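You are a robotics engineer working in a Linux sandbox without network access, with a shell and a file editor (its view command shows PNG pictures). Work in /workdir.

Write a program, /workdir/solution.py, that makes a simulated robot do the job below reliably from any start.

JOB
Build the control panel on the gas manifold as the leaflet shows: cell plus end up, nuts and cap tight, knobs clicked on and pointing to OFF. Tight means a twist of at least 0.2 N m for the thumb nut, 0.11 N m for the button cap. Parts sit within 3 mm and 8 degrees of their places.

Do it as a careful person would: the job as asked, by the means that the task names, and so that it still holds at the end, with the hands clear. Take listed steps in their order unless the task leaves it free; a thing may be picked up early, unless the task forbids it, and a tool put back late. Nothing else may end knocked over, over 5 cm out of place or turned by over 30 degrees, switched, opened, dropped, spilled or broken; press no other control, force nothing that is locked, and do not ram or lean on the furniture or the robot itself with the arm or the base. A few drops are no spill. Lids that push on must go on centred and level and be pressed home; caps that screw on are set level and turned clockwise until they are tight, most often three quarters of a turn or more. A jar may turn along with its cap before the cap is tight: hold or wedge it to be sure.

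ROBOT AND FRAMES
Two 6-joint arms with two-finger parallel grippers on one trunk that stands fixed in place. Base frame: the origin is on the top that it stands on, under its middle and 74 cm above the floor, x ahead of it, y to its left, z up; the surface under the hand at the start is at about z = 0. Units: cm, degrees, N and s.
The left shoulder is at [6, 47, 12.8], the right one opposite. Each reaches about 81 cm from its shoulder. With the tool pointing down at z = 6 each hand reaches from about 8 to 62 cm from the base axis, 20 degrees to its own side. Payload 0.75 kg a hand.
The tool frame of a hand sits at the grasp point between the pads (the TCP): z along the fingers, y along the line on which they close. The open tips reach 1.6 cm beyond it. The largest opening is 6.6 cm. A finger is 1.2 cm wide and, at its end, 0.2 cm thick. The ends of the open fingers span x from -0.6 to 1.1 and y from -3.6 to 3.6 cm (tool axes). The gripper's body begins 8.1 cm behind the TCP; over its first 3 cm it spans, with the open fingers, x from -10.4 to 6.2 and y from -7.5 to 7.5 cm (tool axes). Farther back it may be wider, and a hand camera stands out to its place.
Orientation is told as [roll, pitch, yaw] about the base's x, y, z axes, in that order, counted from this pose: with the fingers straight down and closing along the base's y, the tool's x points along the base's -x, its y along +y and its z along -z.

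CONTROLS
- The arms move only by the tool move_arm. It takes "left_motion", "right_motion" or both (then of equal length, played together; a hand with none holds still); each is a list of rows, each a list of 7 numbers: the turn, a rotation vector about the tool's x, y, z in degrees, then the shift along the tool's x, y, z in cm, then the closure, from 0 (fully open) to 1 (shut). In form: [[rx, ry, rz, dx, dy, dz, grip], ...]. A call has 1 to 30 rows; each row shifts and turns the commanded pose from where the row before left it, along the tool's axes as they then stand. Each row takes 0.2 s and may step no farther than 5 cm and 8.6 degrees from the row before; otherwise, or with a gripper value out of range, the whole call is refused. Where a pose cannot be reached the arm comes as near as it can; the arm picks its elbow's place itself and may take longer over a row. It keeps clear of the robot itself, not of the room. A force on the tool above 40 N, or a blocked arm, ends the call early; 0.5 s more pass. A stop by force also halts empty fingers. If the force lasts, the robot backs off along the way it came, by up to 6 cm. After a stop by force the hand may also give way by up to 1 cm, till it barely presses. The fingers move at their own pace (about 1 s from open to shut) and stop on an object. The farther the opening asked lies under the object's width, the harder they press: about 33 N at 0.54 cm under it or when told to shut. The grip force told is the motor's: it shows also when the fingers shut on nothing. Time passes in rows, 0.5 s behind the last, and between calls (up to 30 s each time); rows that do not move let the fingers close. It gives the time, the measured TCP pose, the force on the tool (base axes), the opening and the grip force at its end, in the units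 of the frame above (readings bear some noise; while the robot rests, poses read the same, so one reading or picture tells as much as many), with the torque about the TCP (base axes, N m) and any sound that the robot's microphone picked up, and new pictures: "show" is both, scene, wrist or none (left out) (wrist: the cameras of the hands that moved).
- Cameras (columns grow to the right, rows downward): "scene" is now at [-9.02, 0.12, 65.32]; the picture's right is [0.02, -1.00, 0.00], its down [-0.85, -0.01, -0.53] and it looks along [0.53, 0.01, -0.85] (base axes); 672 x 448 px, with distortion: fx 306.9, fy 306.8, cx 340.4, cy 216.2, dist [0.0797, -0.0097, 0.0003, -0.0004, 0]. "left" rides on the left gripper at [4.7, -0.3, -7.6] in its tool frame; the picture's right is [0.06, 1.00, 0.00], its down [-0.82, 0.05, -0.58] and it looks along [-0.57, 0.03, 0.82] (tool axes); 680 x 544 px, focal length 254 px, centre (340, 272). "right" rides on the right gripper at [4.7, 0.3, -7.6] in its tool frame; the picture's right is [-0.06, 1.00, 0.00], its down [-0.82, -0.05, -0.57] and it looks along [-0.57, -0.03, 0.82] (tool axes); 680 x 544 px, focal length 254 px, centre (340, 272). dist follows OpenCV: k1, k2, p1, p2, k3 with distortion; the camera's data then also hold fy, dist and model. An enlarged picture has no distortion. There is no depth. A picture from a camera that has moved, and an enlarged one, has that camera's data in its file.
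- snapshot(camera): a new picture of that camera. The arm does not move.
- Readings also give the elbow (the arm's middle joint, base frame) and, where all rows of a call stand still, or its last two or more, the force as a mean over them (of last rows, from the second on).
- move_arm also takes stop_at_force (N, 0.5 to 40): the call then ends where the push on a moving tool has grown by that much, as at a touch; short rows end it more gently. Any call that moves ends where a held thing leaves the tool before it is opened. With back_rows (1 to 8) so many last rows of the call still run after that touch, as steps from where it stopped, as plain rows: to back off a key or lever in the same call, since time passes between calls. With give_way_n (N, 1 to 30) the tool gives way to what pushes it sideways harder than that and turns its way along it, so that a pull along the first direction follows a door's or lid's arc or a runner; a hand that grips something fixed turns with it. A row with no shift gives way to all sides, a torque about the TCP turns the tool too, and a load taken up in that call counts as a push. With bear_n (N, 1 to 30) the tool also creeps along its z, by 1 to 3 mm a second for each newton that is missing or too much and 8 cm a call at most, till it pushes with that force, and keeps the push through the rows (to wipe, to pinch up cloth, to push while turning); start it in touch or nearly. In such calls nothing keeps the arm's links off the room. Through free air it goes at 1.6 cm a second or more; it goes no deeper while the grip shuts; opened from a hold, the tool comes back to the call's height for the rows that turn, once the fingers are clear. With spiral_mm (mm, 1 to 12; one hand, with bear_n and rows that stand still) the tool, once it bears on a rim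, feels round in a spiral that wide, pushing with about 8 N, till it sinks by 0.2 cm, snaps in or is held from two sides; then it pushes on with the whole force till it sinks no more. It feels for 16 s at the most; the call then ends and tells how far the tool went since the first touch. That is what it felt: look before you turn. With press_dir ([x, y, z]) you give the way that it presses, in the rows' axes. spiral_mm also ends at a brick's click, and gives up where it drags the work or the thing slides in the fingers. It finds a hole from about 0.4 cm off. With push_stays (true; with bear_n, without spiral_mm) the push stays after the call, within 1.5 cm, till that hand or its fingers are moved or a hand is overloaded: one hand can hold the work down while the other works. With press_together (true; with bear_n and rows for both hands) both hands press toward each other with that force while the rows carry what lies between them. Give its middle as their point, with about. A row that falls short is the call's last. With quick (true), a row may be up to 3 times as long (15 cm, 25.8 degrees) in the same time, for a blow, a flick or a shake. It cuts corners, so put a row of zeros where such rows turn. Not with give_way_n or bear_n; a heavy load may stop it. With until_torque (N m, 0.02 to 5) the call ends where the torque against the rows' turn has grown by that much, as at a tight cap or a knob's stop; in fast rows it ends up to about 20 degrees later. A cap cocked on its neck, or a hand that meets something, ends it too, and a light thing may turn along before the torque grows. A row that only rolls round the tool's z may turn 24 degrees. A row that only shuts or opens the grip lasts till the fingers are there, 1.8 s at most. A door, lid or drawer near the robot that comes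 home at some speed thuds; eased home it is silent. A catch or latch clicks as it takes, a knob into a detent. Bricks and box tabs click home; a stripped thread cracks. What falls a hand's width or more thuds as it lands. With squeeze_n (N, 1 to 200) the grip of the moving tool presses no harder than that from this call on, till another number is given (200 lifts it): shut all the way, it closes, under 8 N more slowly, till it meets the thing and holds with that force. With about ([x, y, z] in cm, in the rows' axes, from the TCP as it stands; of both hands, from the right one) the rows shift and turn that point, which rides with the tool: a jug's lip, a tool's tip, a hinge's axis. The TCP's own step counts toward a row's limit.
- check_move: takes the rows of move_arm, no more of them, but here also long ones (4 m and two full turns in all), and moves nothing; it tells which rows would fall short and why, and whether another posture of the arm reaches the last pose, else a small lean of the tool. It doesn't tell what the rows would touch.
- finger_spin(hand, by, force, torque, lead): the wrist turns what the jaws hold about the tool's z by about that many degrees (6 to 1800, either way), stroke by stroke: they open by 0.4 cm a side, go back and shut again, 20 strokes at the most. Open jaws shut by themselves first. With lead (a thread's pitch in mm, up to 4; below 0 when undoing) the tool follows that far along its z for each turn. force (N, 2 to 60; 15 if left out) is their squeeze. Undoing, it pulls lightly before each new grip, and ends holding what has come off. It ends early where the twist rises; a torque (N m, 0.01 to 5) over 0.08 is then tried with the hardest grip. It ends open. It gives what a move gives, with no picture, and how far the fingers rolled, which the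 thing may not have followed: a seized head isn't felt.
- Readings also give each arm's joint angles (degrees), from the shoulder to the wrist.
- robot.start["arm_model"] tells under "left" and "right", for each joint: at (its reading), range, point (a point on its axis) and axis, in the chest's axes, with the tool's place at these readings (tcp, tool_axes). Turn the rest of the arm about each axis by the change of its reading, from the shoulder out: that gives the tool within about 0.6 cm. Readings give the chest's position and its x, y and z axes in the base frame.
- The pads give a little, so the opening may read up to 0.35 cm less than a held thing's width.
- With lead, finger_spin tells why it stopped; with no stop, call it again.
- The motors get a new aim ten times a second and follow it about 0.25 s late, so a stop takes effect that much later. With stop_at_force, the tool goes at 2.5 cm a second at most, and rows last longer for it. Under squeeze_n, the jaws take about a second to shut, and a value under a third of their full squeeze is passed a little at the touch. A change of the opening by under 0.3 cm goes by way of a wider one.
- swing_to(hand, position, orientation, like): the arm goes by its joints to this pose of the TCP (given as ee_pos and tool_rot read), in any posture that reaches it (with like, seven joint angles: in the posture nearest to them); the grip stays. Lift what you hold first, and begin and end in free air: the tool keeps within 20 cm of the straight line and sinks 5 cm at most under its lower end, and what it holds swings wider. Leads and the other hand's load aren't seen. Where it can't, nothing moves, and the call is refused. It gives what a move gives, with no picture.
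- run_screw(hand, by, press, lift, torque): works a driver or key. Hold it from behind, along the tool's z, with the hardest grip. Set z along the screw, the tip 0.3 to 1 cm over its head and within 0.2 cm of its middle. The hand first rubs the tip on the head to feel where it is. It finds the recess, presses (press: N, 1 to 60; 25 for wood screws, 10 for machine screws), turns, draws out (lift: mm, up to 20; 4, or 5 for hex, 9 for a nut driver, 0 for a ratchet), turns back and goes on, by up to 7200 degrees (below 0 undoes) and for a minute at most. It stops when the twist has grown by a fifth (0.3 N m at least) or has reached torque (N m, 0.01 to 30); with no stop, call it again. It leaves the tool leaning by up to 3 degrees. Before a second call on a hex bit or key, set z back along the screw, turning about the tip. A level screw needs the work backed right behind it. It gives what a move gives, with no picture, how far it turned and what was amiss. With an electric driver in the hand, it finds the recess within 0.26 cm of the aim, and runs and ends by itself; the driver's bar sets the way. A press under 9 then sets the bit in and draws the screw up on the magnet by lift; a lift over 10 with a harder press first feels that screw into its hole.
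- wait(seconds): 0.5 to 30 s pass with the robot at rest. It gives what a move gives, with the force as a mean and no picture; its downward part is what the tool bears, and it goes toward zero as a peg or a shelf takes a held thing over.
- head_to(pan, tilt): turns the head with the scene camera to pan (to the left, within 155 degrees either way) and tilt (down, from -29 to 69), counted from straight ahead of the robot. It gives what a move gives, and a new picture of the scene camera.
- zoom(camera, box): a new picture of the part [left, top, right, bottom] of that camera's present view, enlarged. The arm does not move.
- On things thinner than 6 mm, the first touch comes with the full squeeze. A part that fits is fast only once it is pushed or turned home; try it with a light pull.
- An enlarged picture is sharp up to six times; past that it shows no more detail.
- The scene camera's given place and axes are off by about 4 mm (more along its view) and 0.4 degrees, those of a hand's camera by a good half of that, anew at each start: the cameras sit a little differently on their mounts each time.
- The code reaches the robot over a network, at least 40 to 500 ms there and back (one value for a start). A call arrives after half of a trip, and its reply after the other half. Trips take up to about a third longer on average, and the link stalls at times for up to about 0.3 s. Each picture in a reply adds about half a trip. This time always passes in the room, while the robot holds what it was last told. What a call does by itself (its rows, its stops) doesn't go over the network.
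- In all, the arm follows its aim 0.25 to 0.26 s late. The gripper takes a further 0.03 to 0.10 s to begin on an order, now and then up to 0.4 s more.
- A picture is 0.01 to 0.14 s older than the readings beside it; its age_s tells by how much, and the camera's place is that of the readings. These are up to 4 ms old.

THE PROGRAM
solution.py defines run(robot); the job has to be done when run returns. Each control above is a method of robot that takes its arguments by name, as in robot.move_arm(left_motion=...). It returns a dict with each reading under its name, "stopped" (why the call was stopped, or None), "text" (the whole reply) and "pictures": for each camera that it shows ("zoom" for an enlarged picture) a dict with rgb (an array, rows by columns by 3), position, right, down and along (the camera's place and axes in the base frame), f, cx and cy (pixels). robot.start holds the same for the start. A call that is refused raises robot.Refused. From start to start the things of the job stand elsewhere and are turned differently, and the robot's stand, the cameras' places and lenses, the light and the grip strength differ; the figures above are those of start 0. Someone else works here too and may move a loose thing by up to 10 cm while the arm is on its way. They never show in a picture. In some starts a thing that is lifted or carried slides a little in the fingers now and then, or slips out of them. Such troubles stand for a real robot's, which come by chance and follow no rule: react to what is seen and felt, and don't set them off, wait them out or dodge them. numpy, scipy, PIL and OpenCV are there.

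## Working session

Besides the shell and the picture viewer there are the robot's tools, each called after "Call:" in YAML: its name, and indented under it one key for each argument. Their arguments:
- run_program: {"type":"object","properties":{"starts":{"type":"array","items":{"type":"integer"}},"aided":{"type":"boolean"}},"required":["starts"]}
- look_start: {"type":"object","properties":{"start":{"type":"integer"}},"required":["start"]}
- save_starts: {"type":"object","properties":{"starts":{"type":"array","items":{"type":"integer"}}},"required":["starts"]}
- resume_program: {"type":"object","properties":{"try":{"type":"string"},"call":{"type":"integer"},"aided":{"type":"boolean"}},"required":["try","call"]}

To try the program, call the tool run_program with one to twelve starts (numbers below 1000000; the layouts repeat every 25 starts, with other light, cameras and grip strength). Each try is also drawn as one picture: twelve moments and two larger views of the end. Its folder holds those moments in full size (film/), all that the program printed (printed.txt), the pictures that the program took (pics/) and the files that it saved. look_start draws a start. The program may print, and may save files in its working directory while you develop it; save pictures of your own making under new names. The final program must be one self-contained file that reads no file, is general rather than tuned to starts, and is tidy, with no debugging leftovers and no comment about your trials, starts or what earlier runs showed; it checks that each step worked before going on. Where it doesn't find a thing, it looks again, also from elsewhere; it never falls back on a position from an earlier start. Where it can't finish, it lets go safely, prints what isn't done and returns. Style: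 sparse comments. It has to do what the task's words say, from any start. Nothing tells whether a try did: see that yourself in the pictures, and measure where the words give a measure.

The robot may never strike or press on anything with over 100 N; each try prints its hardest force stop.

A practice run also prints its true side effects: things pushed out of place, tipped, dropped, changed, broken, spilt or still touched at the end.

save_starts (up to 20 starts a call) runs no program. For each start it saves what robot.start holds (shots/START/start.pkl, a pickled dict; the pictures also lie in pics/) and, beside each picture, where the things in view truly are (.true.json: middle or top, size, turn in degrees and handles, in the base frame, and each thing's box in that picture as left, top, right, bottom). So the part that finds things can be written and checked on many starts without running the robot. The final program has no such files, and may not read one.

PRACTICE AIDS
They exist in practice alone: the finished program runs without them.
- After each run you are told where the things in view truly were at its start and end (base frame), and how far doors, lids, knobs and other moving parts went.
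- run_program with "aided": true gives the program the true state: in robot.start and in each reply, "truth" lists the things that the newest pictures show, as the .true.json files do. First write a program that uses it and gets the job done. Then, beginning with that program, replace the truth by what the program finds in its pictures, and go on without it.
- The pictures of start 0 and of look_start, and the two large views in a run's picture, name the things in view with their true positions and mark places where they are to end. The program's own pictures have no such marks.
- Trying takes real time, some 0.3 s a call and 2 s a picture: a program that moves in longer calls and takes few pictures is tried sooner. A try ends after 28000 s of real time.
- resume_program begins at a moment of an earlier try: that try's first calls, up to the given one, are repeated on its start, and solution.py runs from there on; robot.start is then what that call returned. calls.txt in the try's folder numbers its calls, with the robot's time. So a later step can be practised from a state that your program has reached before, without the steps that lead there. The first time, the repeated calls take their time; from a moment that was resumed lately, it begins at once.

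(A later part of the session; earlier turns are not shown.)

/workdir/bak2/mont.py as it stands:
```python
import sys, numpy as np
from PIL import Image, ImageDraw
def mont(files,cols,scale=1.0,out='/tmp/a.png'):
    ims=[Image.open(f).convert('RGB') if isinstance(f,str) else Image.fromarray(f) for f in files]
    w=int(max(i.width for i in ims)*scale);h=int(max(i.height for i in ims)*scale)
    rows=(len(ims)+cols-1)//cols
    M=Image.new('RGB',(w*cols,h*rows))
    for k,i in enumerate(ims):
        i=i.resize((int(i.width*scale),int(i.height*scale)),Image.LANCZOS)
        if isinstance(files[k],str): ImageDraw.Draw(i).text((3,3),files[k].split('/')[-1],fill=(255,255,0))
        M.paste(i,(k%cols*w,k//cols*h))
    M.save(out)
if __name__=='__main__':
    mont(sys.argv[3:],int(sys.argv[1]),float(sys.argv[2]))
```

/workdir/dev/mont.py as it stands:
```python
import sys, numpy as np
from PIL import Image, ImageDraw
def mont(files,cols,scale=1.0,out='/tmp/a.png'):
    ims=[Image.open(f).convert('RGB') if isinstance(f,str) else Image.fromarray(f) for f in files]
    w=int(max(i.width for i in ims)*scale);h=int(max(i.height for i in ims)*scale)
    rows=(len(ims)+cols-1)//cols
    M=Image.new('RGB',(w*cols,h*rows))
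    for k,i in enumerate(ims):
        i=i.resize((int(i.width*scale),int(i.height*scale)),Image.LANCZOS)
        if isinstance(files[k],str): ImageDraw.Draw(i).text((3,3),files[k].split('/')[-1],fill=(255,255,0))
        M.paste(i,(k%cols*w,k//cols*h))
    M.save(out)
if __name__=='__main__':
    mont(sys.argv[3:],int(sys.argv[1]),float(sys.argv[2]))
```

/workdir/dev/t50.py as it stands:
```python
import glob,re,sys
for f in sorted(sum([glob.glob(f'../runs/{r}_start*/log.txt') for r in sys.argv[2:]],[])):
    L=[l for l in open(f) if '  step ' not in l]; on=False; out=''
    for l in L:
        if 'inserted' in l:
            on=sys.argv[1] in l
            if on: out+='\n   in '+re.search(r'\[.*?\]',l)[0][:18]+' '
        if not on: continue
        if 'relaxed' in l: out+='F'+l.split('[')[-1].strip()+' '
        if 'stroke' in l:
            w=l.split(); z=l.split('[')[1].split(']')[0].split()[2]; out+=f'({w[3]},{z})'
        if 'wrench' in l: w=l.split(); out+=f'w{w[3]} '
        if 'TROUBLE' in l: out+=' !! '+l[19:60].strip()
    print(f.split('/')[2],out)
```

Call:
run_program:
  starts: [500,502,508,511,513,517,520,406,133,420,135,410]

```text
start 500: the program ran to its end; ended at 559 s after 347 calls; force stops 0; side effects: none; picture: runs/041_start500/film.png
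truly, at the start (base frame, cm): panel fascia middle [14.6, -3.3, 0.9], turned -97.0 degrees; gas valve middle [29.7, -10.2, 2.6], turned 29.0 degrees; dial ring middle [48.1, -1.5, 0.6], turned -49.0 degrees; gas valve middle [45.7, -28.6, 2.6], turned -113.0 degrees; dial ring middle [28.7, 38.8, 0.6], turned 140.0 degrees; gas valve middle [48.4, -10.0, 2.6], turned -171.0 degrees; dial ring middle [59.1, 33.2, 0.6], turned -121.0 degrees; gas valve middle [42.1, -38.2, 2.6], turned -78.0 degrees; dial ring middle [17.1, 22.0, 0.6], turned 159.0 degrees; igniter cell middle [52.5, -39.4, 2.5], turned 121.0 degrees; valve knob middle [48.1, 19.9, 1.3], turned -12.0 degrees; valve knob middle [45.3, 45.2, 1.3], turned -44.0 degrees; valve knob middle [46.7, 33.0, 1.3], turned 67.0 degrees; valve knob middle [35.0, 26.2, 1.3], turned -170.0 degrees; thumb nut middle [48.4, -16.6, 0.9], turned 50.0 degrees; thumb nut middle [30.5, -44.3, 0.9], turned -135.0 degrees
truly, at the end (base frame, cm): panel fascia middle [40.2, -0.2, 4.5], turned -90.0 degrees; gas valve middle [29.7, -10.2, 2.6], turned 29.0 degrees; dial ring middle [23.9, -17.5, 0.6], turned 163.0 degrees; gas valve middle [45.7, -28.6, 2.6], turned -113.0 degrees; dial ring middle [28.7, 38.8, 0.6], turned 140.0 degrees; gas valve middle [48.4, -10.0, 2.6], turned -171.0 degrees; dial ring middle [59.1, 33.2, 0.6], turned -121.0 degrees; gas valve middle [42.1, -38.2, 2.6], turned -78.0 degrees; dial ring middle [17.1, 22.0, 0.6], turned 159.0 degrees; valve knob middle [48.1, 19.9, 1.3], turned -12.0 degrees; valve knob middle [45.3, 45.2, 1.3], turned -44.0 degrees; valve knob middle [46.7, 33.0, 1.3], turned 67.0 degrees; valve knob middle [35.0, 26.2, 1.3], turned -170.0 degrees; thumb nut middle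 [48.4, -16.6, 0.9], turned 50.0 degrees; thumb nut middle [30.5, -44.3, 0.9], turned -135.0 degrees; button cap middle [40.2, -13.5, 7.0], turned -71.0 degrees
Setback while putting down: the cell cannot be set level as it is held.
Not fitted: 4 x valve, 2 x thumb nut, 4 x dial ring, 4 x knob.

start 502: the program ran to its end; ended at 453 s after 254 calls; force stops 0; side effects: none; picture: runs/041_start502/film.png
truly, at the start (base frame, cm): panel fascia middle [17.9, 4.8, 0.9], turned -90.0 degrees; gas valve middle [40.4, 11.3, 2.6], turned 53.0 degrees; dial ring middle [39.5, 26.1, 0.6], turned -177.0 degrees; gas valve middle [6.5, -29.3, 2.6], turned -166.0 degrees; dial ring middle [19.0, 43.7, 0.6], turned 134.0 degrees; gas valve middle [24.6, -15.1, 2.6], turned 45.0 degrees; dial ring middle [3.3, 24.9, 0.6], turned 11.0 degrees; gas valve middle [8.4, -16.1, 2.6], turned 171.0 degrees; dial ring middle [44.1, 35.3, 0.6], turned 57.0 degrees; igniter cell middle [32.6, -27.8, 2.5], turned 88.0 degrees; valve knob middle [9.4, 16.2, 1.3], turned 158.0 degrees; valve knob middle [21.9, 52.3, 1.3], turned -128.0 degrees; valve knob middle [32.7, 33.8, 1.3], turned 83.0 degrees; valve knob middle [24.7, 18.1, 1.3], turned -12.0 degrees; thumb nut middle [41.0, -5.8, 0.9], turned -71.0 degrees; thumb nut middle [30.2, -39.5, 0.9], turned 11.0 degrees
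truly, at the end (base frame, cm): panel fascia middle [30.3, 4.9, 4.5], turned -90.0 degrees; gas valve middle [40.4, 11.3, 2.6], turned 53.0 degrees; dial ring middle [39.5, 26.1, 0.6], turned -177.0 degrees; gas valve middle [6.5, -29.3, 2.6], turned -166.0 degrees; dial ring middle [19.0, 43.7, 0.6], turned 134.0 degrees; gas valve middle [24.6, -15.1, 2.6], turned 45.0 degrees; dial ring middle [3.3, 24.9, 0.6], turned 11.0 degrees; gas valve middle [8.4, -16.1, 2.6], turned 171.0 degrees; dial ring middle [44.1, 35.3, 0.6], turned 57.0 degrees; igniter cell middle [30.2, -8.5, 4.7], turned 74.0 degrees; valve knob middle [9.4, 16.2, 1.3], turned 158.0 degrees; valve knob middle [21.9, 52.3, 1.3], turned -128.0 degrees; valve knob middle [32.7, 33.8, 1.3], turned 83.0 degrees; valve knob middle [24.7, 18.1, 1.3], turned -12.0 degrees; thumb nut middle [41.0, -5.8, 0.9], turned -71.0 degrees; thumb nut middle [30.2, -39.5, 0.9], turned 11.0 degrees
Not fitted: 4 x valve, 2 x thumb nut, 4 x dial ring, 4 x knob.

start 508: the program ran to its end; ended at 1459 s after 604 calls; force stops 0; side effects: none; picture: runs/041_start508/film.png
truly, at the start (base frame, cm): panel fascia middle [27.9, -0.2, 0.9], turned -90.0 degrees; gas valve middle [17.4, -5.7, 2.6], turned -104.0 degrees; dial ring middle [19.3, 4.3, 0.6], turned 3.0 degrees; gas valve middle [49.0, -10.7, 2.6], turned 134.0 degrees; dial ring middle [34.5, 27.2, 0.6], turned 154.0 degrees; gas valve middle [11.9, -10.0, 2.6], turned 170.0 degrees; dial ring middle [19.9, 12.0, 0.6], turned 76.0 degrees; gas valve middle [21.7, -21.8, 1.2], turned 24.0 degrees; dial ring middle [42.9, 26.8, 0.6], turned -28.0 degrees; igniter cell middle [37.2, -41.6, 2.5], turned -19.0 degrees; valve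 knob middle [59.3, 35.2, 1.3], turned -46.0 degrees; valve knob middle [52.1, 34.9, 1.3], turned 76.0 degrees; valve knob middle [50.2, 16.9, 1.3], turned -12.0 degrees; valve knob middle [26.4, 31.5, 1.3], turned 123.0 degrees; thumb nut middle [34.8, -13.8, 0.9], turned -116.0 degrees; thumb nut middle [61.3, -25.1, 0.9], turned 168.0 degrees
truly, at the end (base frame, cm): panel fascia middle [40.2, -0.1, 4.5], turned -90.0 degrees; gas valve middle [17.4, -5.7, 2.6], turned -104.0 degrees; dial ring middle [19.3, 4.3, 0.6], turned 3.0 degrees; gas valve middle [47.5, -11.1, 1.9], turned 100.0 degrees; dial ring middle [34.5, 27.2, 0.6], turned 154.0 degrees; gas valve middle [11.9, -10.0, 2.6], turned 170.0 degrees; dial ring middle [19.9, 12.0, 0.6], turned 76.0 degrees; gas valve middle [21.7, -21.8, 1.2], turned 24.0 degrees; dial ring middle [42.9, 26.8, 0.6], turned -28.0 degrees; igniter cell middle [46.4, -8.5, 0.7], turned 142.0 degrees; valve knob middle [59.3, 35.2, 1.3], turned -46.0 degrees; valve knob middle [52.1, 34.9, 1.3], turned 76.0 degrees; valve knob middle [50.2, 16.9, 1.3], turned -12.0 degrees; valve knob middle [26.4, 31.5, 1.3], turned 123.0 degrees; thumb nut middle [34.8, -13.8, 0.9], turned -116.0 degrees; thumb nut middle [61.3, -25.1, 0.9], turned 168.0 degrees
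Not fitted: 4 x valve, 2 x thumb nut, 4 x dial ring, 4 x knob, 1 x cell.

start 511: the program ran to its end; ended at 368 s after 234 calls; force stops 0; side effects: none; picture: runs/041_start511/film.png
truly, at the start (base frame, cm): panel fascia middle [22.6, 5.5, 0.9], turned -86.0 degrees; gas valve middle [11.6, -2.2, 2.6], turned -135.0 degrees; dial ring middle [36.4, 30.9, 0.6], turned 168.0 degrees; gas valve middle [9.4, -10.6, 2.6], turned -15.0 degrees; dial ring middle [31.3, 38.8, 0.6], turned 25.0 degrees; gas valve middle [45.2, -36.7, 2.6], turned -151.0 degrees; dial ring middle [44.8, 36.9, 0.6], turned -154.0 degrees; gas valve middle [43.0, -11.2, 2.6], turned 106.0 degrees; dial ring middle [10.5, 32.5, 0.6], turned 59.0 degrees; igniter cell middle [7.3, -29.1, 2.5], turned -86.0 degrees; valve knob middle [18.0, 34.1, 1.3], turned 162.0 degrees; valve knob middle [57.7, 37.6, 1.3], turned 6.0 degrees; valve knob middle [43.2, 19.7, 1.3], turned 114.0 degrees; valve knob middle [25.8, 46.2, 1.3], turned -11.0 degrees; thumb nut middle [40.4, -18.0, 0.9], turned 47.0 degrees; thumb nut middle [33.0, -39.3, 0.9], turned -96.0 degrees
truly, at the end (base frame, cm): panel fascia middle [35.2, 4.9, 4.5], turned -90.0 degrees; gas valve middle [11.6, -2.2, 2.6], turned -135.0 degrees; dial ring middle [36.4, 30.9, 0.6], turned 168.0 degrees; gas valve middle [9.4, -10.6, 2.6], turned -15.0 degrees; dial ring middle [31.3, 38.8, 0.6], turned 25.0 degrees; gas valve middle [45.2, -36.7, 2.6], turned -151.0 degrees; dial ring middle [44.8, 36.9, 0.6], turned -154.0 degrees; gas valve middle [43.0, -11.2, 2.6], turned 106.0 degrees; dial ring middle [10.5, 32.5, 0.6], turned 59.0 degrees; valve knob middle [18.0, 34.1, 1.3], turned 162.0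 degrees; valve knob middle [57.7, 37.6, 1.3], turned 6.0 degrees; valve knob middle [43.2, 19.7, 1.3], turned 114.0 degrees; valve knob middle [25.8, 46.2, 1.3], turned -11.0 degrees; thumb nut middle [40.4, -18.0, 0.9], turned 47.0 degrees; thumb nut middle [33.0, -39.3, 0.9], turned -96.0 degrees; button cap middle [35.2, -8.5, 7.0], turned -87.0 degrees
Not fitted: 4 x valve, 2 x thumb nut, 4 x dial ring, 4 x knob.

start 513: the program ran to its end; ended at 342 s after 196 calls; force stops 0; side effects: none; picture: runs/041_start513/film.png
truly, at the start (base frame, cm): panel fascia middle [27.1, -4.5, 0.9], turned -90.0 degrees; gas valve middle [55.4, -48.0, 2.6], turned -127.0 degrees; dial ring middle [15.5, 13.9, 0.6], turned -100.0 degrees; gas valve middle [44.8, -39.2, 2.6], turned -112.0 degrees; dial ring middle [26.6, 32.2, 0.6], turned 158.0 degrees; gas valve middle [34.3, -3.2, 2.6], turned 140.0 degrees; dial ring middle [48.8, 12.0, 0.6], turned 161.0 degrees; gas valve middle [20.1, -25.9, 2.6], turned 141.0 degrees; dial ring middle [53.4, 34.2, 0.6], turned 157.0 degrees; igniter cell middle [49.8, -23.7, 2.5], turned 61.0 degrees; valve knob middle [43.2, 27.1, 1.3], turned 3.0 degrees; valve knob middle [32.9, 23.7, 1.3], turned 96.0 degrees; valve knob middle [53.9, 20.2, 1.3], turned -106.0 degrees; valve knob middle [52.9, 43.2, 1.3], turned -75.0 degrees; thumb nut middle [48.5, -15.9, 0.9], turned -156.0 degrees; thumb nut middle [59.4, -33.5, 0.9], turned -158.0 degrees
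truly, at the end (base frame, cm): panel fascia middle [40.3, -5.1, 4.5], turned -90.0 degrees; gas valve middle [55.4, -48.0, 2.6], turned -127.0 degrees; dial ring middle [15.5, 13.9, 0.6], turned -100.0 degrees; gas valve middle [44.8, -39.2, 2.6], turned -112.0 degrees; dial ring middle [26.6, 32.2, 0.6], turned 158.0 degrees; gas valve middle [34.3, -3.2, 2.6], turned 140.0 degrees; dial ring middle [48.8, 12.0, 0.6], turned 161.0 degrees; gas valve middle [20.1, -25.9, 2.6], turned 141.0 degrees; dial ring middle [53.4, 34.2, 0.6], turned 157.0 degrees; valve knob middle [43.2, 27.1, 1.3], turned 3.0 degrees; valve knob middle [32.9, 23.7, 1.3], turned 96.0 degrees; valve knob middle [53.9, 20.2, 1.3], turned -106.0 degrees; valve knob middle [52.9, 43.2, 1.3], turned -75.0 degrees; thumb nut middle [48.5, -15.9, 0.9], turned -156.0 degrees; thumb nut middle [59.4, -33.5, 0.9], turned -158.0 degrees; button cap middle [40.2, -18.5, 7.0], turned 123.0 degrees
Not fitted: 4 x valve, 2 x thumb nut, 4 x dial ring, 4 x knob.

start 517: the program ran to its end; ended at 487 s after 304 calls; force stops 0; side effects: none; picture: runs/041_start517/film.png
truly, at the start (base frame, cm): panel fascia middle [14.1, 4.4, 0.9], turned -101.0 degrees; gas valve middle [49.0, -46.0, 2.6], turned -111.0 degrees; dial ring middle [41.3, 38.0, 0.6], turned -142.0 degrees; gas valve middle [49.4, -33.6, 2.6], turned -121.0 degrees; dial ring middle [23.0, 30.7, 0.6], turned -112.0 degrees; gas valve middle [29.9, -41.1, 2.6], turned -174.0 degrees; dial ring middle [34.0, 4.2, 0.6], turned 9.0 degrees; gas valve middle [53.8, -9.0, 2.6], turned 177.0 degrees; dial ring middle [51.6, 7.4, 0.6], turned 101.0 degrees; igniter cell middle [31.5, -6.2, 2.5], turned 172.0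 degrees; valve knob middle [32.5, 12.3, 1.3], turned -69.0 degrees; valve knob middle [25.1, 44.2, 1.3], turned 95.0 degrees; valve knob middle [26.1, 3.5, 1.3], turned 78.0 degrees; valve knob middle [53.8, 30.1, 1.3], turned -154.0 degrees; thumb nut middle [52.2, -2.3, 0.9], turned -164.0 degrees; thumb nut middle [47.8, -11.7, 0.9], turned 14.0 degrees
truly, at the end (base frame, cm): panel fascia middle [40.2, -0.1, 4.5], turned -90.0 degrees; gas valve middle [49.0, -46.0, 2.6], turned -111.0 degrees; dial ring middle [41.3, 38.0, 0.6], turned -142.0 degrees; gas valve middle [49.4, -33.6, 2.6], turned -121.0 degrees; dial ring middle [23.0, 30.7, 0.6], turned -112.0 degrees; gas valve middle [29.9, -41.1, 2.6], turned -174.0 degrees; dial ring middle [34.0, 4.2, 0.6], turned 9.0 degrees; gas valve middle [53.8, -9.0, 2.6], turned 177.0 degrees; dial ring middle [51.6, 7.4, 0.6], turned 101.0 degrees; igniter cell middle [40.2, -13.5, 4.7], turned 118.0 degrees; valve knob middle [32.5, 12.3, 1.3], turned -69.0 degrees; valve knob middle [25.1, 44.2, 1.3], turned 95.0 degrees; valve knob middle [26.1, 3.5, 1.3], turned 78.0 degrees; valve knob middle [53.8, 30.1, 1.3], turned -154.0 degrees; thumb nut middle [52.2, -2.3, 0.9], turned -164.0 degrees; thumb nut middle [47.8, -11.7, 0.9], turned 14.0 degrees
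Not fitted: 4 x valve, 2 x thumb nut, 4 x dial ring, 4 x knob.

start 520: the program ran to its end; ended at 539 s after 292 calls; force stops 0; side effects: none; picture: runs/041_start520/film.png
truly, at the start (base frame, cm): panel fascia middle [32.8, -0.3, 0.9], turned -89.0 degrees; gas valve middle [25.9, -5.4, 2.6], turned 89.0 degrees; dial ring middle [37.4, 32.3, 0.6], turned -44.0 degrees; gas valve middle [10.9, -28.2, 2.6], turned -10.0 degrees; dial ring middle [24.8, 23.0, 0.6], turned 28.0 degrees; gas valve middle [52.8, -24.3, 2.6], turned 101.0 degrees; dial ring middle [15.7, 6.2, 0.6], turned -8.0 degrees; gas valve middle [17.3, -27.2, 2.6], turned 138.0 degrees; dial ring middle [24.6, 11.9, 0.6], turned 165.0 degrees; igniter cell middle [12.5, -18.5, 2.5], turned 98.0 degrees; valve knob middle [62.3, 34.2, 1.3], turned 99.0 degrees; valve knob middle [23.8, 32.4, 1.3], turned -89.0 degrees; valve knob middle [43.3, 39.8, 1.3], turned -150.0 degrees; valve knob middle [48.0, 32.7, 1.3], turned -140.0 degrees; thumb nut middle [44.0, -44.3, 0.9], turned -79.0 degrees; thumb nut middle [24.1, -15.7, 0.9], turned 120.0 degrees
truly, at the end (base frame, cm): panel fascia middle [40.3, -0.2, 4.5], turned -90.0 degrees; gas valve middle [25.9, -5.4, 2.6], turned 89.0 degrees; dial ring middle [37.4, 32.3, 0.6], turned -44.0 degrees; gas valve middle [10.9, -28.2, 2.6], turned -10.0 degrees; dial ring middle [24.8, 23.0, 0.6], turned 28.0 degrees; gas valve middle [52.8, -24.3, 2.6], turned 101.0 degrees; dial ring middle [15.7, 6.2, 0.6], turned -8.0 degrees; gas valve middle [17.3, -27.2, 2.6], turned 138.0 degrees; dial ring middle [24.6, 11.9, 0.6], turned 165.0 degrees; valve knob middle [62.3, 34.2, 1.3], turned 99.0 degrees;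 valve knob middle [23.8, 32.4, 1.3], turned -89.0 degrees; valve knob middle [43.3, 39.8, 1.3], turned -150.0 degrees; valve knob middle [48.0, 32.7, 1.3], turned -140.0 degrees; thumb nut middle [44.0, -44.3, 0.9], turned -79.0 degrees; thumb nut middle [23.6, -15.4, 0.9], turned 108.0 degrees; button cap middle [40.2, -13.5, 7.0], turned 157.0 degrees
Not fitted: 4 x valve, 2 x thumb nut, 4 x dial ring, 4 x knob.

start 406: the program ran to its end; ended at 535 s after 280 calls; force stops 0; side effects: none; picture: runs/041_start406/film.png
truly, at the start (base frame, cm): panel fascia middle [25.8, 2.8, 0.9], turned -89.0 degrees; gas valve middle [6.4, -28.9, 2.6], turned 117.0 degrees; dial ring middle [13.1, 31.5, 0.6], turned 99.0 degrees; gas valve middle [43.6, -5.4, 2.6], turned 66.0 degrees; dial ring middle [42.5, 27.2, 0.6], turned -116.0 degrees; gas valve middle [35.9, -39.3, 2.6], turned -117.0 degrees; dial ring middle [44.5, 10.3, 0.6], turned 114.0 degrees; gas valve middle [24.5, -35.5, 1.9], turned -15.0 degrees; dial ring middle [30.8, 31.1, 0.6], turned 51.0 degrees; igniter cell middle [12.2, -6.8, 2.5], turned -146.0 degrees; valve knob middle [45.3, 35.8, 1.3], turned -109.0 degrees; valve knob middle [47.1, 49.0, 1.3], turned 105.0 degrees; valve knob middle [14.6, 22.8, 1.3], turned 126.0 degrees; valve knob middle [54.3, 39.5, 1.3], turned -111.0 degrees; thumb nut middle [51.4, -27.1, 0.9], turned 113.0 degrees; thumb nut middle [37.7, -21.3, 0.9], turned 33.0 degrees
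truly, at the end (base frame, cm): panel fascia middle [35.2, 4.9, 4.5], turned -90.0 degrees; gas valve middle [6.4, -28.9, 2.6], turned 117.0 degrees; dial ring middle [13.1, 31.5, 0.6], turned 99.0 degrees; gas valve middle [43.6, -5.4, 2.6], turned 66.0 degrees; dial ring middle [42.5, 27.2, 0.6], turned -116.0 degrees; gas valve middle [35.9, -39.3, 2.6], turned -117.0 degrees; dial ring middle [44.5, 10.3, 0.6], turned 114.0 degrees; gas valve middle [24.5, -35.5, 1.9], turned -15.0 degrees; dial ring middle [30.8, 31.1, 0.6], turned 51.0 degrees; valve knob middle [45.3, 35.8, 1.3], turned -109.0 degrees; valve knob middle [47.1, 49.0, 1.3], turned 105.0 degrees; valve knob middle [14.6, 22.8, 1.3], turned 126.0 degrees; valve knob middle [54.3, 39.5, 1.3], turned -111.0 degrees; thumb nut middle [51.4, -27.1, 0.9], turned 113.0 degrees; thumb nut middle [37.7, -21.3, 0.9], turned 33.0 degrees; button cap middle [35.2, -8.5, 7.0], turned 90.0 degrees
Not fitted: 4 x valve, 2 x thumb nut, 4 x dial ring, 4 x knob.

start 133: the program ran to its end; ended at 538 s after 331 calls; force stops 0; side effects: none; picture: runs/041_start133/film.png
truly, at the start (base frame, cm): panel fascia middle [27.9, -0.2, 0.9], turned -90.0 degrees; gas valve middle [17.4, -5.7, 2.6], turned -104.0 degrees; dial ring middle [19.3, 4.3, 0.6], turned 3.0 degrees; gas valve middle [49.0, -10.7, 2.6], turned 134.0 degrees; dial ring middle [34.5, 27.2, 0.6], turned 154.0 degrees; gas valve middle [11.9, -10.0, 2.6], turned 170.0 degrees; dial ring middle [19.9, 12.0, 0.6], turned 76.0 degrees; gas valve middle [21.7, -21.8, 1.2], turned 24.0 degrees; dial ring middle [42.9, 26.8, 0.6], turned -28.0 degrees; igniter cell middle [37.2, -41.6, 2.5], turned -19.0 degrees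; valve knob middle [59.3, 35.2, 1.3], turned -46.0 degrees; valve knob middle [52.1, 34.9, 1.3], turned 76.0 degrees; valve knob middle [50.2, 16.9, 1.3], turned -12.0 degrees; valve knob middle [26.4, 31.5, 1.3], turned 123.0 degrees; thumb nut middle [34.8, -13.8, 0.9], turned -116.0 degrees; thumb nut middle [61.3, -25.1, 0.9], turned 168.0 degrees
truly, at the end (base frame, cm): panel fascia middle [40.2, -0.1, 4.5], turned -90.0 degrees; gas valve middle [17.4, -5.7, 2.6], turned -104.0 degrees; dial ring middle [19.3, 4.3, 0.6], turned 3.0 degrees; gas valve middle [49.0, -10.7, 2.6], turned 134.0 degrees; dial ring middle [34.5, 27.2, 0.6], turned 154.0 degrees; gas valve middle [11.9, -10.0, 2.6], turned 170.0 degrees; dial ring middle [19.9, 12.0, 0.6], turned 76.0 degrees; gas valve middle [21.7, -21.8, 1.2], turned 24.0 degrees; dial ring middle [42.9, 26.8, 0.6], turned -28.0 degrees; valve knob middle [59.3, 35.2, 1.3], turned -46.0 degrees; valve knob middle [52.1, 34.9, 1.3], turned 76.0 degrees; valve knob middle [50.2, 16.9, 1.3], turned -12.0 degrees; valve knob middle [26.4, 31.5, 1.3], turned 123.0 degrees; thumb nut middle [34.8, -13.8, 0.9], turned -116.0 degrees; thumb nut middle [61.3, -25.1, 0.9], turned 168.0 degrees; button cap middle [40.2, -13.5, 7.0], turned -87.0 degrees
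Not fitted: 4 x valve, 2 x thumb nut, 4 x dial ring, 4 x knob.

start 420: the program ran to its end; ended at 506 s after 283 calls; force stops 0; side effects: none; picture: runs/041_start420/film.png
truly, at the start (base frame, cm): panel fascia middle [32.8, -0.3, 0.9], turned -89.0 degrees; gas valve middle [25.9, -5.4, 2.6], turned 89.0 degrees; dial ring middle [37.4, 32.3, 0.6], turned -44.0 degrees; gas valve middle [10.9, -28.2, 2.6], turned -10.0 degrees; dial ring middle [24.8, 23.0, 0.6], turned 28.0 degrees; gas valve middle [52.8, -24.3, 2.6], turned 101.0 degrees; dial ring middle [15.7, 6.2, 0.6], turned -8.0 degrees; gas valve middle [17.3, -27.2, 2.6], turned 138.0 degrees; dial ring middle [24.6, 11.9, 0.6], turned 165.0 degrees; igniter cell middle [12.5, -18.5, 2.5], turned 98.0 degrees; valve knob middle [62.3, 34.2, 1.3], turned 99.0 degrees; valve knob middle [23.8, 32.4, 1.3], turned -89.0 degrees; valve knob middle [43.3, 39.8, 1.3], turned -150.0 degrees; valve knob middle [48.0, 32.7, 1.3], turned -140.0 degrees; thumb nut middle [44.0, -44.3, 0.9], turned -79.0 degrees; thumb nut middle [24.1, -15.7, 0.9], turned 120.0 degrees
truly, at the end (base frame, cm): panel fascia middle [40.3, -0.3, 4.5], turned -90.0 degrees; gas valve middle [25.9, -5.4, 2.6], turned 89.0 degrees; dial ring middle [37.4, 32.3, 0.6], turned -44.0 degrees; gas valve middle [10.9, -28.2, 2.6], turned -10.0 degrees; dial ring middle [24.8, 23.0, 0.6], turned 28.0 degrees; gas valve middle [52.8, -24.3, 2.6], turned 101.0 degrees; dial ring middle [15.7, 6.2, 0.6], turned -8.0 degrees; gas valve middle [17.3, -27.2, 2.6], turned 138.0 degrees; dial ring middle [24.6, 11.9, 0.6], turned 165.0 degrees; valve knob middle [62.3, 34.2, 1.3], turned 99.0 degrees;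 valve knob middle [23.8, 32.4, 1.3], turned -89.0 degrees; valve knob middle [43.3, 39.8, 1.3], turned -150.0 degrees; valve knob middle [48.0, 32.7, 1.3], turned -140.0 degrees; thumb nut middle [44.0, -44.3, 0.9], turned -79.0 degrees; thumb nut middle [24.1, -15.7, 0.9], turned 120.0 degrees; button cap middle [40.2, -13.5, 7.0], turned 149.0 degrees
Not fitted: 4 x valve, 2 x thumb nut, 4 x dial ring, 4 x knob.

start 135: the program ran to its end; ended at 374 s after 229 calls; force stops 0; side effects: none; picture: runs/041_start135/film.png
truly, at the start (base frame, cm): panel fascia middle [23.8, 1.9, 0.9], turned -86.0 degrees; gas valve middle [32.5, -41.0, 2.6], turned -165.0 degrees; dial ring middle [16.6, 33.7, 0.6], turned 95.0 degrees; gas valve middle [22.5, -39.1, 2.6], turned 175.0 degrees; dial ring middle [43.8, 32.3, 0.6], turned -89.0 degrees; gas valve middle [15.0, -19.3, 2.6], turned -67.0 degrees; dial ring middle [46.9, 1.4, 0.6], turned 172.0 degrees; gas valve middle [37.8, -40.2, 2.6], turned -78.0 degrees; dial ring middle [24.7, 27.4, 0.6], turned -130.0 degrees; igniter cell middle [34.0, -18.8, 2.5], turned 26.0 degrees; valve knob middle [49.0, 19.0, 1.3], turned 124.0 degrees; valve knob middle [29.4, 38.9, 1.3], turned -165.0 degrees; valve knob middle [50.8, 42.4, 1.3], turned -22.0 degrees; valve knob middle [56.9, 30.1, 1.3], turned 120.0 degrees; thumb nut middle [47.9, -12.4, 0.9], turned 90.0 degrees; thumb nut middle [48.3, -34.2, 0.9], turned 151.0 degrees
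truly, at the end (base frame, cm): panel fascia middle [40.3, -0.2, 4.5], turned -90.0 degrees; gas valve middle [32.5, -41.0, 2.6], turned -165.0 degrees; dial ring middle [16.6, 33.7, 0.6], turned 95.0 degrees; gas valve middle [22.5, -39.1, 2.6], turned 175.0 degrees; dial ring middle [43.8, 32.3, 0.6], turned -89.0 degrees; gas valve middle [15.0, -19.3, 2.6], turned -67.0 degrees; dial ring middle [49.1, 7.8, 0.6], turned 174.0 degrees; gas valve middle [37.8, -40.2, 2.6], turned -78.0 degrees; dial ring middle [24.7, 27.4, 0.6], turned -130.0 degrees; igniter cell middle [40.2, -13.5, 4.7], turned 62.0 degrees; valve knob middle [49.0, 19.0, 1.3], turned 124.0 degrees; valve knob middle [29.4, 38.9, 1.3], turned -165.0 degrees; valve knob middle [50.8, 42.4, 1.3], turned -22.0 degrees; valve knob middle [56.9, 30.1, 1.3], turned 120.0 degrees; thumb nut middle [47.9, -12.4, 0.9], turned 90.0 degrees; thumb nut middle [48.3, -34.2, 0.9], turned 151.0 degrees
Not fitted: 4 x valve, 2 x thumb nut, 4 x dial ring, 4 x knob.

start 410: the program ran to its end; ended at 419 s after 265 calls; force stops 0; side effects: none; picture: runs/041_start410/film.png
truly, at the start (base frame, cm): panel fascia middle [23.8, 1.9, 0.9], turned -86.0 degrees; gas valve middle [32.5, -41.0, 2.6], turned -165.0 degrees; dial ring middle [16.6, 33.7, 0.6], turned 95.0 degrees; gas valve middle [22.5, -39.1, 2.6], turned 175.0 degrees; dial ring middle [43.8, 32.3, 0.6], turned -89.0 degrees; gas valve middle [15.0, -19.3, 2.6], turned -67.0 degrees; dial ring middle [46.9, 1.4, 0.6], turned 172.0 degrees; gas valve middle [37.8, -40.2, 2.6], turned -78.0 degrees; dial ring middle [24.7, 27.4, 0.6], turned -130.0 degrees; igniter cell middle [34.0, -18.8, 2.5], turned 26.0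 degrees; valve knob middle [49.0, 19.0, 1.3], turned 124.0 degrees; valve knob middle [29.4, 38.9, 1.3], turned -165.0 degrees; valve knob middle [50.8, 42.4, 1.3], turned -22.0 degrees; valve knob middle [56.9, 30.1, 1.3], turned 120.0 degrees; thumb nut middle [47.9, -12.4, 0.9], turned 90.0 degrees; thumb nut middle [48.3, -34.2, 0.9], turned 151.0 degrees
truly, at the end (base frame, cm): panel fascia middle [40.3, -0.1, 4.5], turned -90.0 degrees; gas valve middle [32.5, -41.0, 2.6], turned -165.0 degrees; dial ring middle [16.6, 33.7, 0.6], turned 95.0 degrees; gas valve middle [22.5, -39.1, 2.6], turned 175.0 degrees; dial ring middle [43.8, 32.3, 0.6], turned -89.0 degrees; gas valve middle [15.0, -19.3, 2.6], turned -67.0 degrees; dial ring middle [13.2, -0.7, 0.6], turned 107.0 degrees; gas valve middle [37.8, -40.2, 2.6], turned -78.0 degrees; dial ring middle [24.7, 27.4, 0.6], turned -130.0 degrees; igniter cell middle [40.2, -13.5, 4.7], turned 93.0 degrees; valve knob middle [49.0, 19.0, 1.3], turned 124.0 degrees; valve knob middle [29.4, 38.9, 1.3], turned -165.0 degrees; valve knob middle [50.8, 42.4, 1.3], turned -22.0 degrees; valve knob middle [56.9, 30.1, 1.3], turned 120.0 degrees; thumb nut middle [47.9, -12.4, 0.9], turned 90.0 degrees; thumb nut middle [48.3, -34.2, 0.9], turned 151.0 degrees
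Not fitted: 4 x valve, 2 x thumb nut, 4 x dial ring, 4 x knob.
```

```bash
cd /workdir/dev; python3 t50.py cap 041 | cut -c1-250; grep -h "call.*'bear_n': 6" ../runs/041_start*/log.txt | cut -c1-260; for s in ../runs/041_start*; do echo $s; grep -E "DROP|TROUBLE|fitted (cell|button)" $s/log.txt | cut -c1-150; done
```

```text
041_start133 
   in [-0.03  0.01  0.26 F-2.9 -3.3  0.7] (149,1.32)(149,1.44)(6,1.31)w0.38 
041_start135 
   in [-0.18  0.02  0.33 F-2.9 -3.4  1. ] (150,1.39)(149,1.28)(-2,1.29)w0.42 
041_start406 
   in [-0.13 -0.09  0.19 F-0.5 -0.4  3.3] (149,1.16)(149,1.26)(-26,1.8)w0.34 
041_start410 
   in [-0.04  0.03  0.13 F2.2  0.9 -1.4] (149,1.11)(148,1.39)(10,1.29)w0.36 
041_start420 
   in [-0.12 -0.    0.17 F-2.1 -0.7  2.4] (150,1.31)(149,1.26)(-4,1.31)w0.47 
041_start500 
   in [-0.01  0.01  0.3  F-2.3 -2.7  0.8] (149,1.49)(149,1.21)(8,1.74)w0.33 
041_start502 
   in [-0.06 -0.03  0.24 F-0.8 -1.1  2.8] (149,1.21)(149,1.18)(0,1.39)w0.33 
041_start508 
   in [-0.07 -0.    0.14 F2.  -4.1  0.9] (149,1.18)(150,1.68)(94,1.25)w0.39 
041_start511 
   in [ 0.01 -0.03  0.15 F-0.8 -1.4  2.6] (149,1.15)(149,1.42)(-30,1.27)w0.4 
041_start513 
   in [-0.04 -0.13  0.21 F0.2 0.9 0.6] (149,1.28)(149,1.38)(-18,1.26)w0.35 
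041_start517 
   in [-0.   -0.04  0.23 F-1.6 -2.7  0.6] (149,1.46)(149,1.27)(-5,1.23)w0.33 
041_start520 
   in [-0.07  0.    0.31 F0.2 0.7 2. ] (149,1.53)(149,1.24)(-5,1.72)w0.34 
       call 286 move_arm {'bear_n': 6, 'spiral_mm': 3} {'stopped': 'stopped in row 2 (right hand): it sank and bears again, or is held from two sides; the commanded pose is now the measured one', 'the right tool went since the first touch': [-0.15, -0.06, -0.4
       call 198 move_arm {'bear_n': 6, 'spiral_mm': 3} {'stopped': 'stopped in row 2 (right hand): it sank and bears again, or is held from two sides; the commanded pose is now the measured one', 'the right tool went since the first touch': [-0.2, 0.0, -0.42]}
       call 230 move_arm {'bear_n': 6, 'spiral_mm': 3} {'stopped': 'stopped in row 2 (right hand): it sank and bears again, or is held from two sides; the commanded pose is now the measured one', 'the right tool went since the first touch': [-0.11, -0.06, -0.5
       call 229 move_arm {'bear_n': 6, 'spiral_mm': 3} {'the right tool went since the first touch': [-0.22, -0.15, -0.51]}
       call 250 move_arm {'bear_n': 6, 'spiral_mm': 3} {'stopped': 'stopped in row 2 (right hand): it sank and bears again, or is held from two sides; the commanded pose is now the measured one', 'the right tool went since the first touch': [-0.11, -0.03, -0.4
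       call 550 move_arm {'bear_n': 6, 'spiral_mm': 3} {'the right tool went since the first touch': [0.07, -0.22, -0.61]}
       call 155 move_arm {'bear_n': 6, 'spiral_mm': 3} {'stopped': 'stopped in row 2 (right hand): it sank and bears again, or is held from two sides; the commanded pose is now the measured one', 'the right tool went since the first touch': [-0.19, -0.23, -0.4
../runs/041_start133
DROP cell 15 19 [ 40.7  -12.25  14.35]
 168.5     TROUBLE test drop 
 273.6     TROUBLE stopped in row 1 (left hand): the held thing left the tool; the commanded pose is now the measured one 
 323.9     TROUBLE stopped in row 17 (right hand): the held thing left the tool; the commanded pose is now the measured one 
 433.7 #044 fitted cell 0.78 [ 0.02 -0.02  0.4   0.61 -0.55 -0.  ]
 529.0 #054 fitted button cap 0.92 [ 0.03 -0.14  0.05  0.4   0.03 -0.  ]
../runs/041_start135
 117.0     TROUBLE the dial ring is not where it was 
 246.9 #022 fitted cell 0.8 [-0.09 -0.04  0.36  0.96 -1.3  -0.  ]
 364.7 #037 fitted button cap 0.91 [-0.1  -0.02  0.04  0.41 -0.48 -0.  ]
../runs/041_start406
DROP cell 11 17 [36.51 -7.15 15.31]
 204.5     TROUBLE test drop 
 358.6 #030 fitted cell 0.85 [-0.06  0.02  0.4   0.62 -0.67 -0.  ]
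 524.4 #045 fitted button cap 0.94 [ 0.01 -0.06  0.05  0.46 -0.14  0.  ]
../runs/041_start410
 269.8 #027 fitted cell 0.77 [-0.04 -0.04  0.37  1.07 -0.88 -0.  ]
 409.4 #042 fitted button cap 0.92 [-0.09 -0.14  0.05  0.53  0.24 -0.  ]
../runs/041_start420
DROP cell 15 19 [ 41.86 -11.99  14.23]
 194.6     TROUBLE test drop 
 398.1 #036 fitted cell 0.81 [-0.1   0.03  0.34  0.97 -0.86 -0.  ]
 496.0 #046 fitted button cap 0.93 [-0.07  0.03  0.12 -0.12 -0.2   0.  ]
../runs/041_start500
DROP cell 12 19 [ 41.84 -13.    15.32]
 224.3     TROUBLE test drop 
 282.0     TROUBLE the cell cannot be set level as it is held 
 283.8     TROUBLE setting down the cell cannot be set level as it is held
 432.5 #042 fitted cell 0.79 [-0.04  0.01  0.37  0.53 -0.79 -0.  ]
 549.8 #056 fitted button cap 0.92 [-0.    0.04  0.06  0.29 -0.13 -0.  ]
../runs/041_start502
DROP cell 13 16 [31.08 -7.23 14.08]
 184.9     TROUBLE test drop 
 347.5 #030 fitted cell 0.77 [-0.01  0.02  0.19  0.53 -0.25 -0.  ]
 443.0 #039 fitted button cap 0.93 [-0.04 -0.15  0.08  0.35 -0.33 -0.  ]
../runs/041_start508
DROP cell 17 19 [ 40.6  -12.01  14.21]
 178.1     TROUBLE test drop 
 240.2     TROUBLE the cell is not where it was 
 525.5     TROUBLE no cell is in sight 
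 584.5     TROUBLE the cell is not where it was 
 614.5     TROUBLE the cell is not where it was 
 904.4     TROUBLE no cell is in sight 
 964.2     TROUBLE the cell is not where it was 
1241.3     TROUBLE no cell is in sight 
1300.6     TROUBLE the cell is not where it was 
1449.8 #147 fitted button cap 0.91 [ 0.02 -0.11  0.03  0.46 -0.15  0.  ]
../runs/041_start511
DROP cell 17 22 [36.32 -6.74 14.57]
 179.0     TROUBLE test drop 
 271.6 #025 fitted cell 0.68 [-0.01  0.01  0.39  0.65 -0.15 -0.  ]
 359.4 #034 fitted button cap 0.93 [ 0.02 -0.04  0.01  0.27  0.06 -0.  ]
../runs/041_start513
 212.8 #018 fitted cell 0.79 [-0.    0.    0.26 -0.1  -0.58 -0.  ]
 331.8 #028 fitted button cap 0.91 [-0.08 -0.14  0.04  0.33 -0.04 -0.  ]
../runs/041_start517
DROP cell 7 13 [ 41.86 -12.34  15.46]
 181.4     TROUBLE test drop 
 257.0     TROUBLE stopped in row 1 (right hand): the held thing left the tool; the commanded pose is now the measured one 
 385.4 #039 fitted cell 0.81 [-0.03  0.01  0.22  0.81 -0.68 -0.  ]
 478.2 #048 fitted button cap 0.93 [ 0.01 -0.09 -0.11  0.5  -0.4  -0.  ]
../runs/041_start520
DROP cell 9 19 [ 32.74 -13.96  15.11]
 219.6     TROUBLE test drop 
 426.7 #032 fitted cell 0.8 [-0.03  0.05  0.19  0.7  -0.47 -0.  ]
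 528.0 #041 fitted button cap 0.93 [-0.05 -0.04  0.09  0.24 -0.69  0.  ]
```

```bash
cd /workdir/dev && grep -v "  step " ../runs/041_start508/log.txt | sed -n '/DROP/,$p' | cut -c1-170 | awk '!/locate/ || (++n%3==0)' | head -110
```

```text
DROP cell 17 19 [ 40.6  -12.01  14.21]
 178.1     TROUBLE test drop 
 203.3 #015 locate cell 0.83 [44.7  -9.39  2.11] [-0.1   0.07 -0.99] -0.38
   LOOSE [('nut', 61, -25, 1.9), ('cap', 43, -35, 1.8), ('knob', 59, 36, 1.8), ('knob', 26, 32, 1.8), ('nut', 34, -14, 1.8), ('knob', 50, 17, 1.8), ('knob', 51, 36, 1.8),
 213.0 #016 scene
ck 109
 213.0     PLAN cell right [45.75 -8.33  0.69] 0.0 -> (array([ 28.28, -21.19,   0.69]), np.float64(0.0)) width 5.0 lean 26
 235.3 #017 look cell 1.31 [ 0.08 -0.02 -0.11  0.   -0.   -2.72]
 240.2 #018 look cell 0.56 [-0.06 -0.   -0.14 -0.    0.    0.02]
 240.2     TROUBLE the cell is not where it was 
   LOOSE [('nut', 61, -25, 1.9), ('knob', 59, 36, 1.9), ('cap', 43, -35, 1.8), ('knob', 50, 17, 1.8), ('knob', 26, 32, 1.8), ('nut', 34, -14, 1.8), ('knob', 51, 36, 1.8),
 251.6 #019 scene
 282.0 #022 locate cell 0.9 [ 47.25 -10.78   2.04] [-0.59 -0.02  0.8 ] -0.26
 341.9 #025 locate cell 0.0 [34.22 81.59  1.98] [-0.7  -0.04  0.72] -0.16
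 356.1 #028 locate cell 0.0 [34.51 99.7   1.21] [-0.46 -0.03  0.89] -1.24
 370.7 #031 locate cell 0.0 [34.2  94.43  2.48] [-0.65  0.05  0.75] 0.27
 399.4 #034 locate cell 0.0 [ 47.42 -10.75   1.15] [-0.33 -0.09  0.94] -1.41
 424.2 #037 locate cell 0.27 [ 39.59 -13.15   4.47] [0.01 0.04 1.  ] 1.94
 444.6 #040 locate cell 0.27 [ 39.61 -13.15   4.29] [0.03 0.02 1.  ] 1.76
 462.9 #043 locate cell 1.02 [44.09 -8.25  4.77] [-0.78 -0.01  0.63] 2.84
 485.8 #046 locate cell 0.0 [44.19 -1.09  5.59] [-0.56 -0.03 -0.83] 3.3
 505.1 #049 locate cell 0.0 [44.17  6.66  2.59] [-1.    0.    0.01] 1.88
 525.5 #052 locate cell 0.0 [35.58 12.68  5.39] [-1. -0. -0.] 4.69
ck 224
 525.5     TROUBLE no cell is in sight 
 551.7 #055 locate cell 0.0 [30.37  5.73  3.37] [-0.26  0.08  0.96] 0.8
   LOOSE [('nut', 61, -25, 1.9), ('knob', 59, 36, 1.9), ('cap', 43, -35, 1.9), ('nut', 34, -14, 1.8), ('knob', 26, 32, 1.8), ('knob', 50, 17, 1.8), ('knob', 51, 36, 1.8),
 559.5 #056 scene
ck 239
 559.5     PLAN cell right [45.75 -8.33  0.69] 0.0 -> (array([ 28.26, -21.19,   0.69]), np.float64(0.0)) width 5.0 lean 26
 580.2 #057 look cell 1.26 [ 0.05 -0.03 -0.11  0.   -0.   -2.48]
 584.5 #058 look cell 0.48 [-0.06  0.03 -0.14 -0.    0.    0.12]
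 584.5     TROUBLE the cell is not where it was 
   LOOSE [('nut', 61, -25, 1.9), ('knob', 59, 36, 1.9), ('knob', 50, 17, 1.8), ('nut', 34, -14, 1.8), ('knob', 51, 36, 1.8), ('knob', 26, 32, 1.8), ('cap', 43, -35, 1.8),
 595.9 #059 scene
ck 253
 595.9     PLAN cell right [ 47.81 -11.44   0.69] 0.0 -> (array([22.39,  0.23,  0.69]), np.float64(0.0)) width 1.42 lean 7
 614.5 #060 look cell 0.36 [ -5.42  -0.57   0.06   0.     0.   159.75]
 614.5     TROUBLE the cell is not where it was 
   LOOSE [('nut', 61, -25, 1.9), ('knob', 59, 36, 1.9), ('cap', 43, -35, 1.9), ('nut', 34, -14, 1.8), ('knob', 26, 32, 1.8), ('knob', 51, 36, 1.8), ('knob', 50, 17, 1.8),
 623.5 #061 scene
 651.2 #064 locate cell 0.96 [ 46.92 -10.53   2.03] [-0.46  0.01  0.89] -0.42
 668.9 #067 locate cell 0.88 [ 47.22 -10.79   2.08] [-0.57  0.05  0.82] -0.26
 729.1 #070 locate cell 0.0 [34.95 87.6   0.11] [-0.37 -0.05 -0.93] -2.29
 746.0 #073 locate cell 0.0 [35.32 99.97  1.43] [-0.7   0.04  0.71] -0.68
 772.6 #076 locate cell 0.0 [ 22.22 -22.05   0.44] [-0.68  0.04  0.74] -1.73
 805.1 #079 locate cell 0.27 [ 39.57 -13.2    4.47] [-0.01  0.03  1.  ] 1.94
 824.8 #082 locate cell 0.33 [ 39.59 -13.12   4.3 ] [0.03 0.02 1.  ] 1.77
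 842.6 #085 locate cell 0.87 [44.49 -8.04  4.6 ] [-0.84 -0.1  -0.53] 2.81
 865.5 #088 locate cell 0.0 [43.47  0.02  6.77] [-0.47  0.04  0.88] 4.32
 883.9 #091 locate cell 0.57 [43.35  5.88  4.08] [-0.93 -0.19 -0.31] 2.75
 904.4 #094 locate cell 0.0 [35.61 11.35  5.45] [-1. -0.  0.] 4.75
ck 365
 904.4     TROUBLE no cell is in sight 
 930.5 #097 locate cell 0.0 [30.01  4.93  2.4 ] [-0.74 -0.03 -0.67] 0.36
   LOOSE [('nut', 61, -25, 1.9), ('cap', 43, -35, 1.8), ('knob', 59, 36, 1.8), ('nut', 34, -14, 1.8), ('knob', 50, 17, 1.8), ('knob', 26, 32, 1.8), ('knob', 51, 36, 1.8),
 938.5 #098 scene
ck 380
 938.5     PLAN cell right [45.75 -8.33  0.69] 0.0 -> (array([ 28.28, -21.19,   0.69]), np.float64(0.0)) width 5.0 lean 26
 959.9 #099 look cell 1.27 [ 0.04 -0.04 -0.1   0.   -0.   -2.75]
 964.2 #100 look cell 0.59 [ 0.01 -0.04 -0.08 -0.    0.    0.07]
 964.2     TROUBLE the cell is not where it was 
   LOOSE [('nut', 61, -25, 1.9), ('knob', 59, 36, 1.9), ('knob', 50, 17, 1.8), ('knob', 51, 36, 1.8), ('nut', 34, -14, 1.8), ('cap', 43, -35, 1.8), ('knob', 26, 32, 1.8),
 975.8 #101 scene
1003.7 #104 locate cell 0.88 [ 47.32 -10.74   2.25] [-0.53  0.04  0.85] -0.14
1051.7 #107 locate cell 0.0 [ 47.54 -10.78   0.92] [-0.35 -0.03  0.94] -1.61
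1079.5 #110 locate cell 0.0 [35.35 87.46  1.21] [-0.33  0.02 -0.94] -1.21
1106.5 #113 locate cell 0.0 [ 22.5  -21.62   0.91] [-0.35  0.11  0.93] -1.63
1139.4 #116 locate cell 0.26 [ 39.56 -13.21   4.46] [-0.01  0.01  1.  ] 1.94
1160.2 #119 locate cell 0.87 [43.94 -9.33  4.48] [-0.29 -0.04 -0.96] 2.03
1178.1 #122 locate cell 0.94 [44.48 -8.08  4.62] [-0.84 -0.12 -0.53] 2.84
1201.2 #125 locate cell 0.33 [44.63 -0.77  8.36] [-0.98 -0.    0.22] 7.2
1220.1 #128 locate cell 0.58 [43.39  5.85  4.03] [-0.95  0.16 -0.28] 2.75
1241.3 #131 locate cell 0.0 [35.57 13.55  6.65] [-0.72  0.02  0.69] 4.58
ck 489
1241.3     TROUBLE no cell is in sight 
1267.3 #134 locate cell 0.0 [31.15  6.23  4.07] [-0.33  0.06  0.94] 1.53
   LOOSE [('nut', 61, -25, 1.9), ('knob', 59, 36, 1.8), ('knob', 51, 36, 1.8), ('nut', 34, -14, 1.8), ('cap', 43, -35, 1.8), ('knob', 50, 17, 1.8), ('knob', 26, 32, 1.8),
1274.6 #135 scene
ck 504
1274.6     PLAN cell right [45.75 -8.33  0.69] 0.0 -> (array([ 28.27, -21.19,   0.69]), np.float64(0.0)) width 5.0 lean 26
1296.1 #136 look cell 1.31 [ 0.05 -0.01 -0.13  0.   -0.   -2.55]
1300.6 #137 look cell 0.37 [ 0.06  0.18 -0.13 -0.    0.   -0.13]
1300.6     TROUBLE the cell is not where it was 
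GAVE UP cell
   LOOSE [('nut', 61, -25, 1.9), ('cap', 43, -35, 1.8), ('nut', 34, -14, 1.8), ('knob', 59, 36, 1.8), ('knob', 50, 17, 1.8), ('knob', 26, 32, 1.8), ('knob', 51, 36, 1.8),
ck 517
1312.0     PLAN button cap right [ 42.93 -34.78   1.17] 1.0 -> None width 3.15 lean 0
1327.8 #138 look button cap 1.76 [ 0.46  0.08 -0.13  0.   -0.    1.96]
1331.7 #139 look button cap 1.77 [-0.02 -0.04 -0.1   0.   -0.   -0.  ]
1335.5     grip [-0.02  0.    0.04] 3.09 27.6 [-0.8  0.2  3. ]
1337.0 #140 hand 0.96 [ 0.    0.    0.06 -0.15 -0.41 -0.01] 3.09
1344.7 #141 hand 0.99 [-0.01  0.   -0.   -0.06 -0.18  0.01] 3.09
1344.7 #142 site 0.82 [-0.03 -0.02  0.05  0.33  0.23  0.04]
1349.0 #143 hand 0.99 [ 0.   -0.    0.    0.03  0.03 -0.01] 3.09
1349.0     hover [-0.04 -0.16 -0.18 -0.16  0.09 -0.21] [-0.4  0.2  1. ]
1366.2     lowered [ 0.03  0.17  0.55  0.55  0.12 -0.13] [ 0.  -0.8  9.2] 12 5
1366.2 #144 hand 0.98 [-0.    0.    0.   -0.04 -0.03 -0.01] 3.09
       call 550 move_arm {'bear_n': 6, 'spiral_mm': 3} {'the right tool went since the first touch': [0.07, -0.22, -0.61]}
1385.7     lowered [ 0.11 -0.06 -0.06  0.01 -0.15 -1.2 ] [ -4.1 -11.5   7.7] 2 0
1385.7 #145 hand 0.99 [-0.19 -0.   -0.21 -0.26 -0.42 -0.03] 3.02
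1385.7     inserted button cap [-0.07 -0.    0.14 -0.14  0.32 -1.17] []
1391.5     relaxed 0.14 [-0.07 -0.    0.15 -0.14  0.32 -1.17] [ 2.  -4.1  0.9]
1395.8     stroke 0 149 0.02 False [0.05 0.08 1.18] 2.99
1410.5     stroke 1 150 0.05 False [ 0.02 -0.04  1.68] 3.06
1424.3     stroke 2 94 -0.16 True [-0.18  0.18  1.25] 3.12
1444.0     wrench 39 0.39 []
1449.8 #146 site 0.95 [ 0.02  0.14 -0.17  0.33 -0.03 -0.05]
1449.8 #147 fitted button cap 0.91 [ 0.02 -0.11  0.03  0.46 -0.15  0.  ]
END ['thumb nut', 'thumb nut', 'knob', 'knob', 'knob', 'knob', 'dial ring', 'valve', 'dial ring', 'dial ring', 'valve', 'dial ring', 'valve', 'valve']
```

```bash
cd /workdir/dev && R=../runs/041_start508; python3 mont.py 3 0.7 $R/n013.jpg $R/n016.jpg $R/n017.jpg $R/n018.jpg $R/n020.jpg $R/n022.jpg; grep -m1 LOOSE <(sed -n '/DROP/,$p' $R/log.txt)
```

```text
   LOOSE [('nut', 61, -25, 1.9), ('cap', 43, -35, 1.8), ('knob', 59, 36, 1.8), ('knob', 26, 32, 1.8), ('nut', 34, -14, 1.8), ('knob', 50, 17, 1.8), ('knob', 51, 36, 1.8), ('ring', 19, 12, 1.6), ('ring', 18, 4, 1.6), ('valve', 16, -5, 1.6), ('ring', 34, 28, 1.6), ('ring', 42, 27, 1.5), ('valve', 11, -9, 1.5), ('valve', 21, -21, 1.4, -0.0), ('cell', 46, -8, 1.1, 0.0), ('valve', 49, -10, 1.0)]
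```

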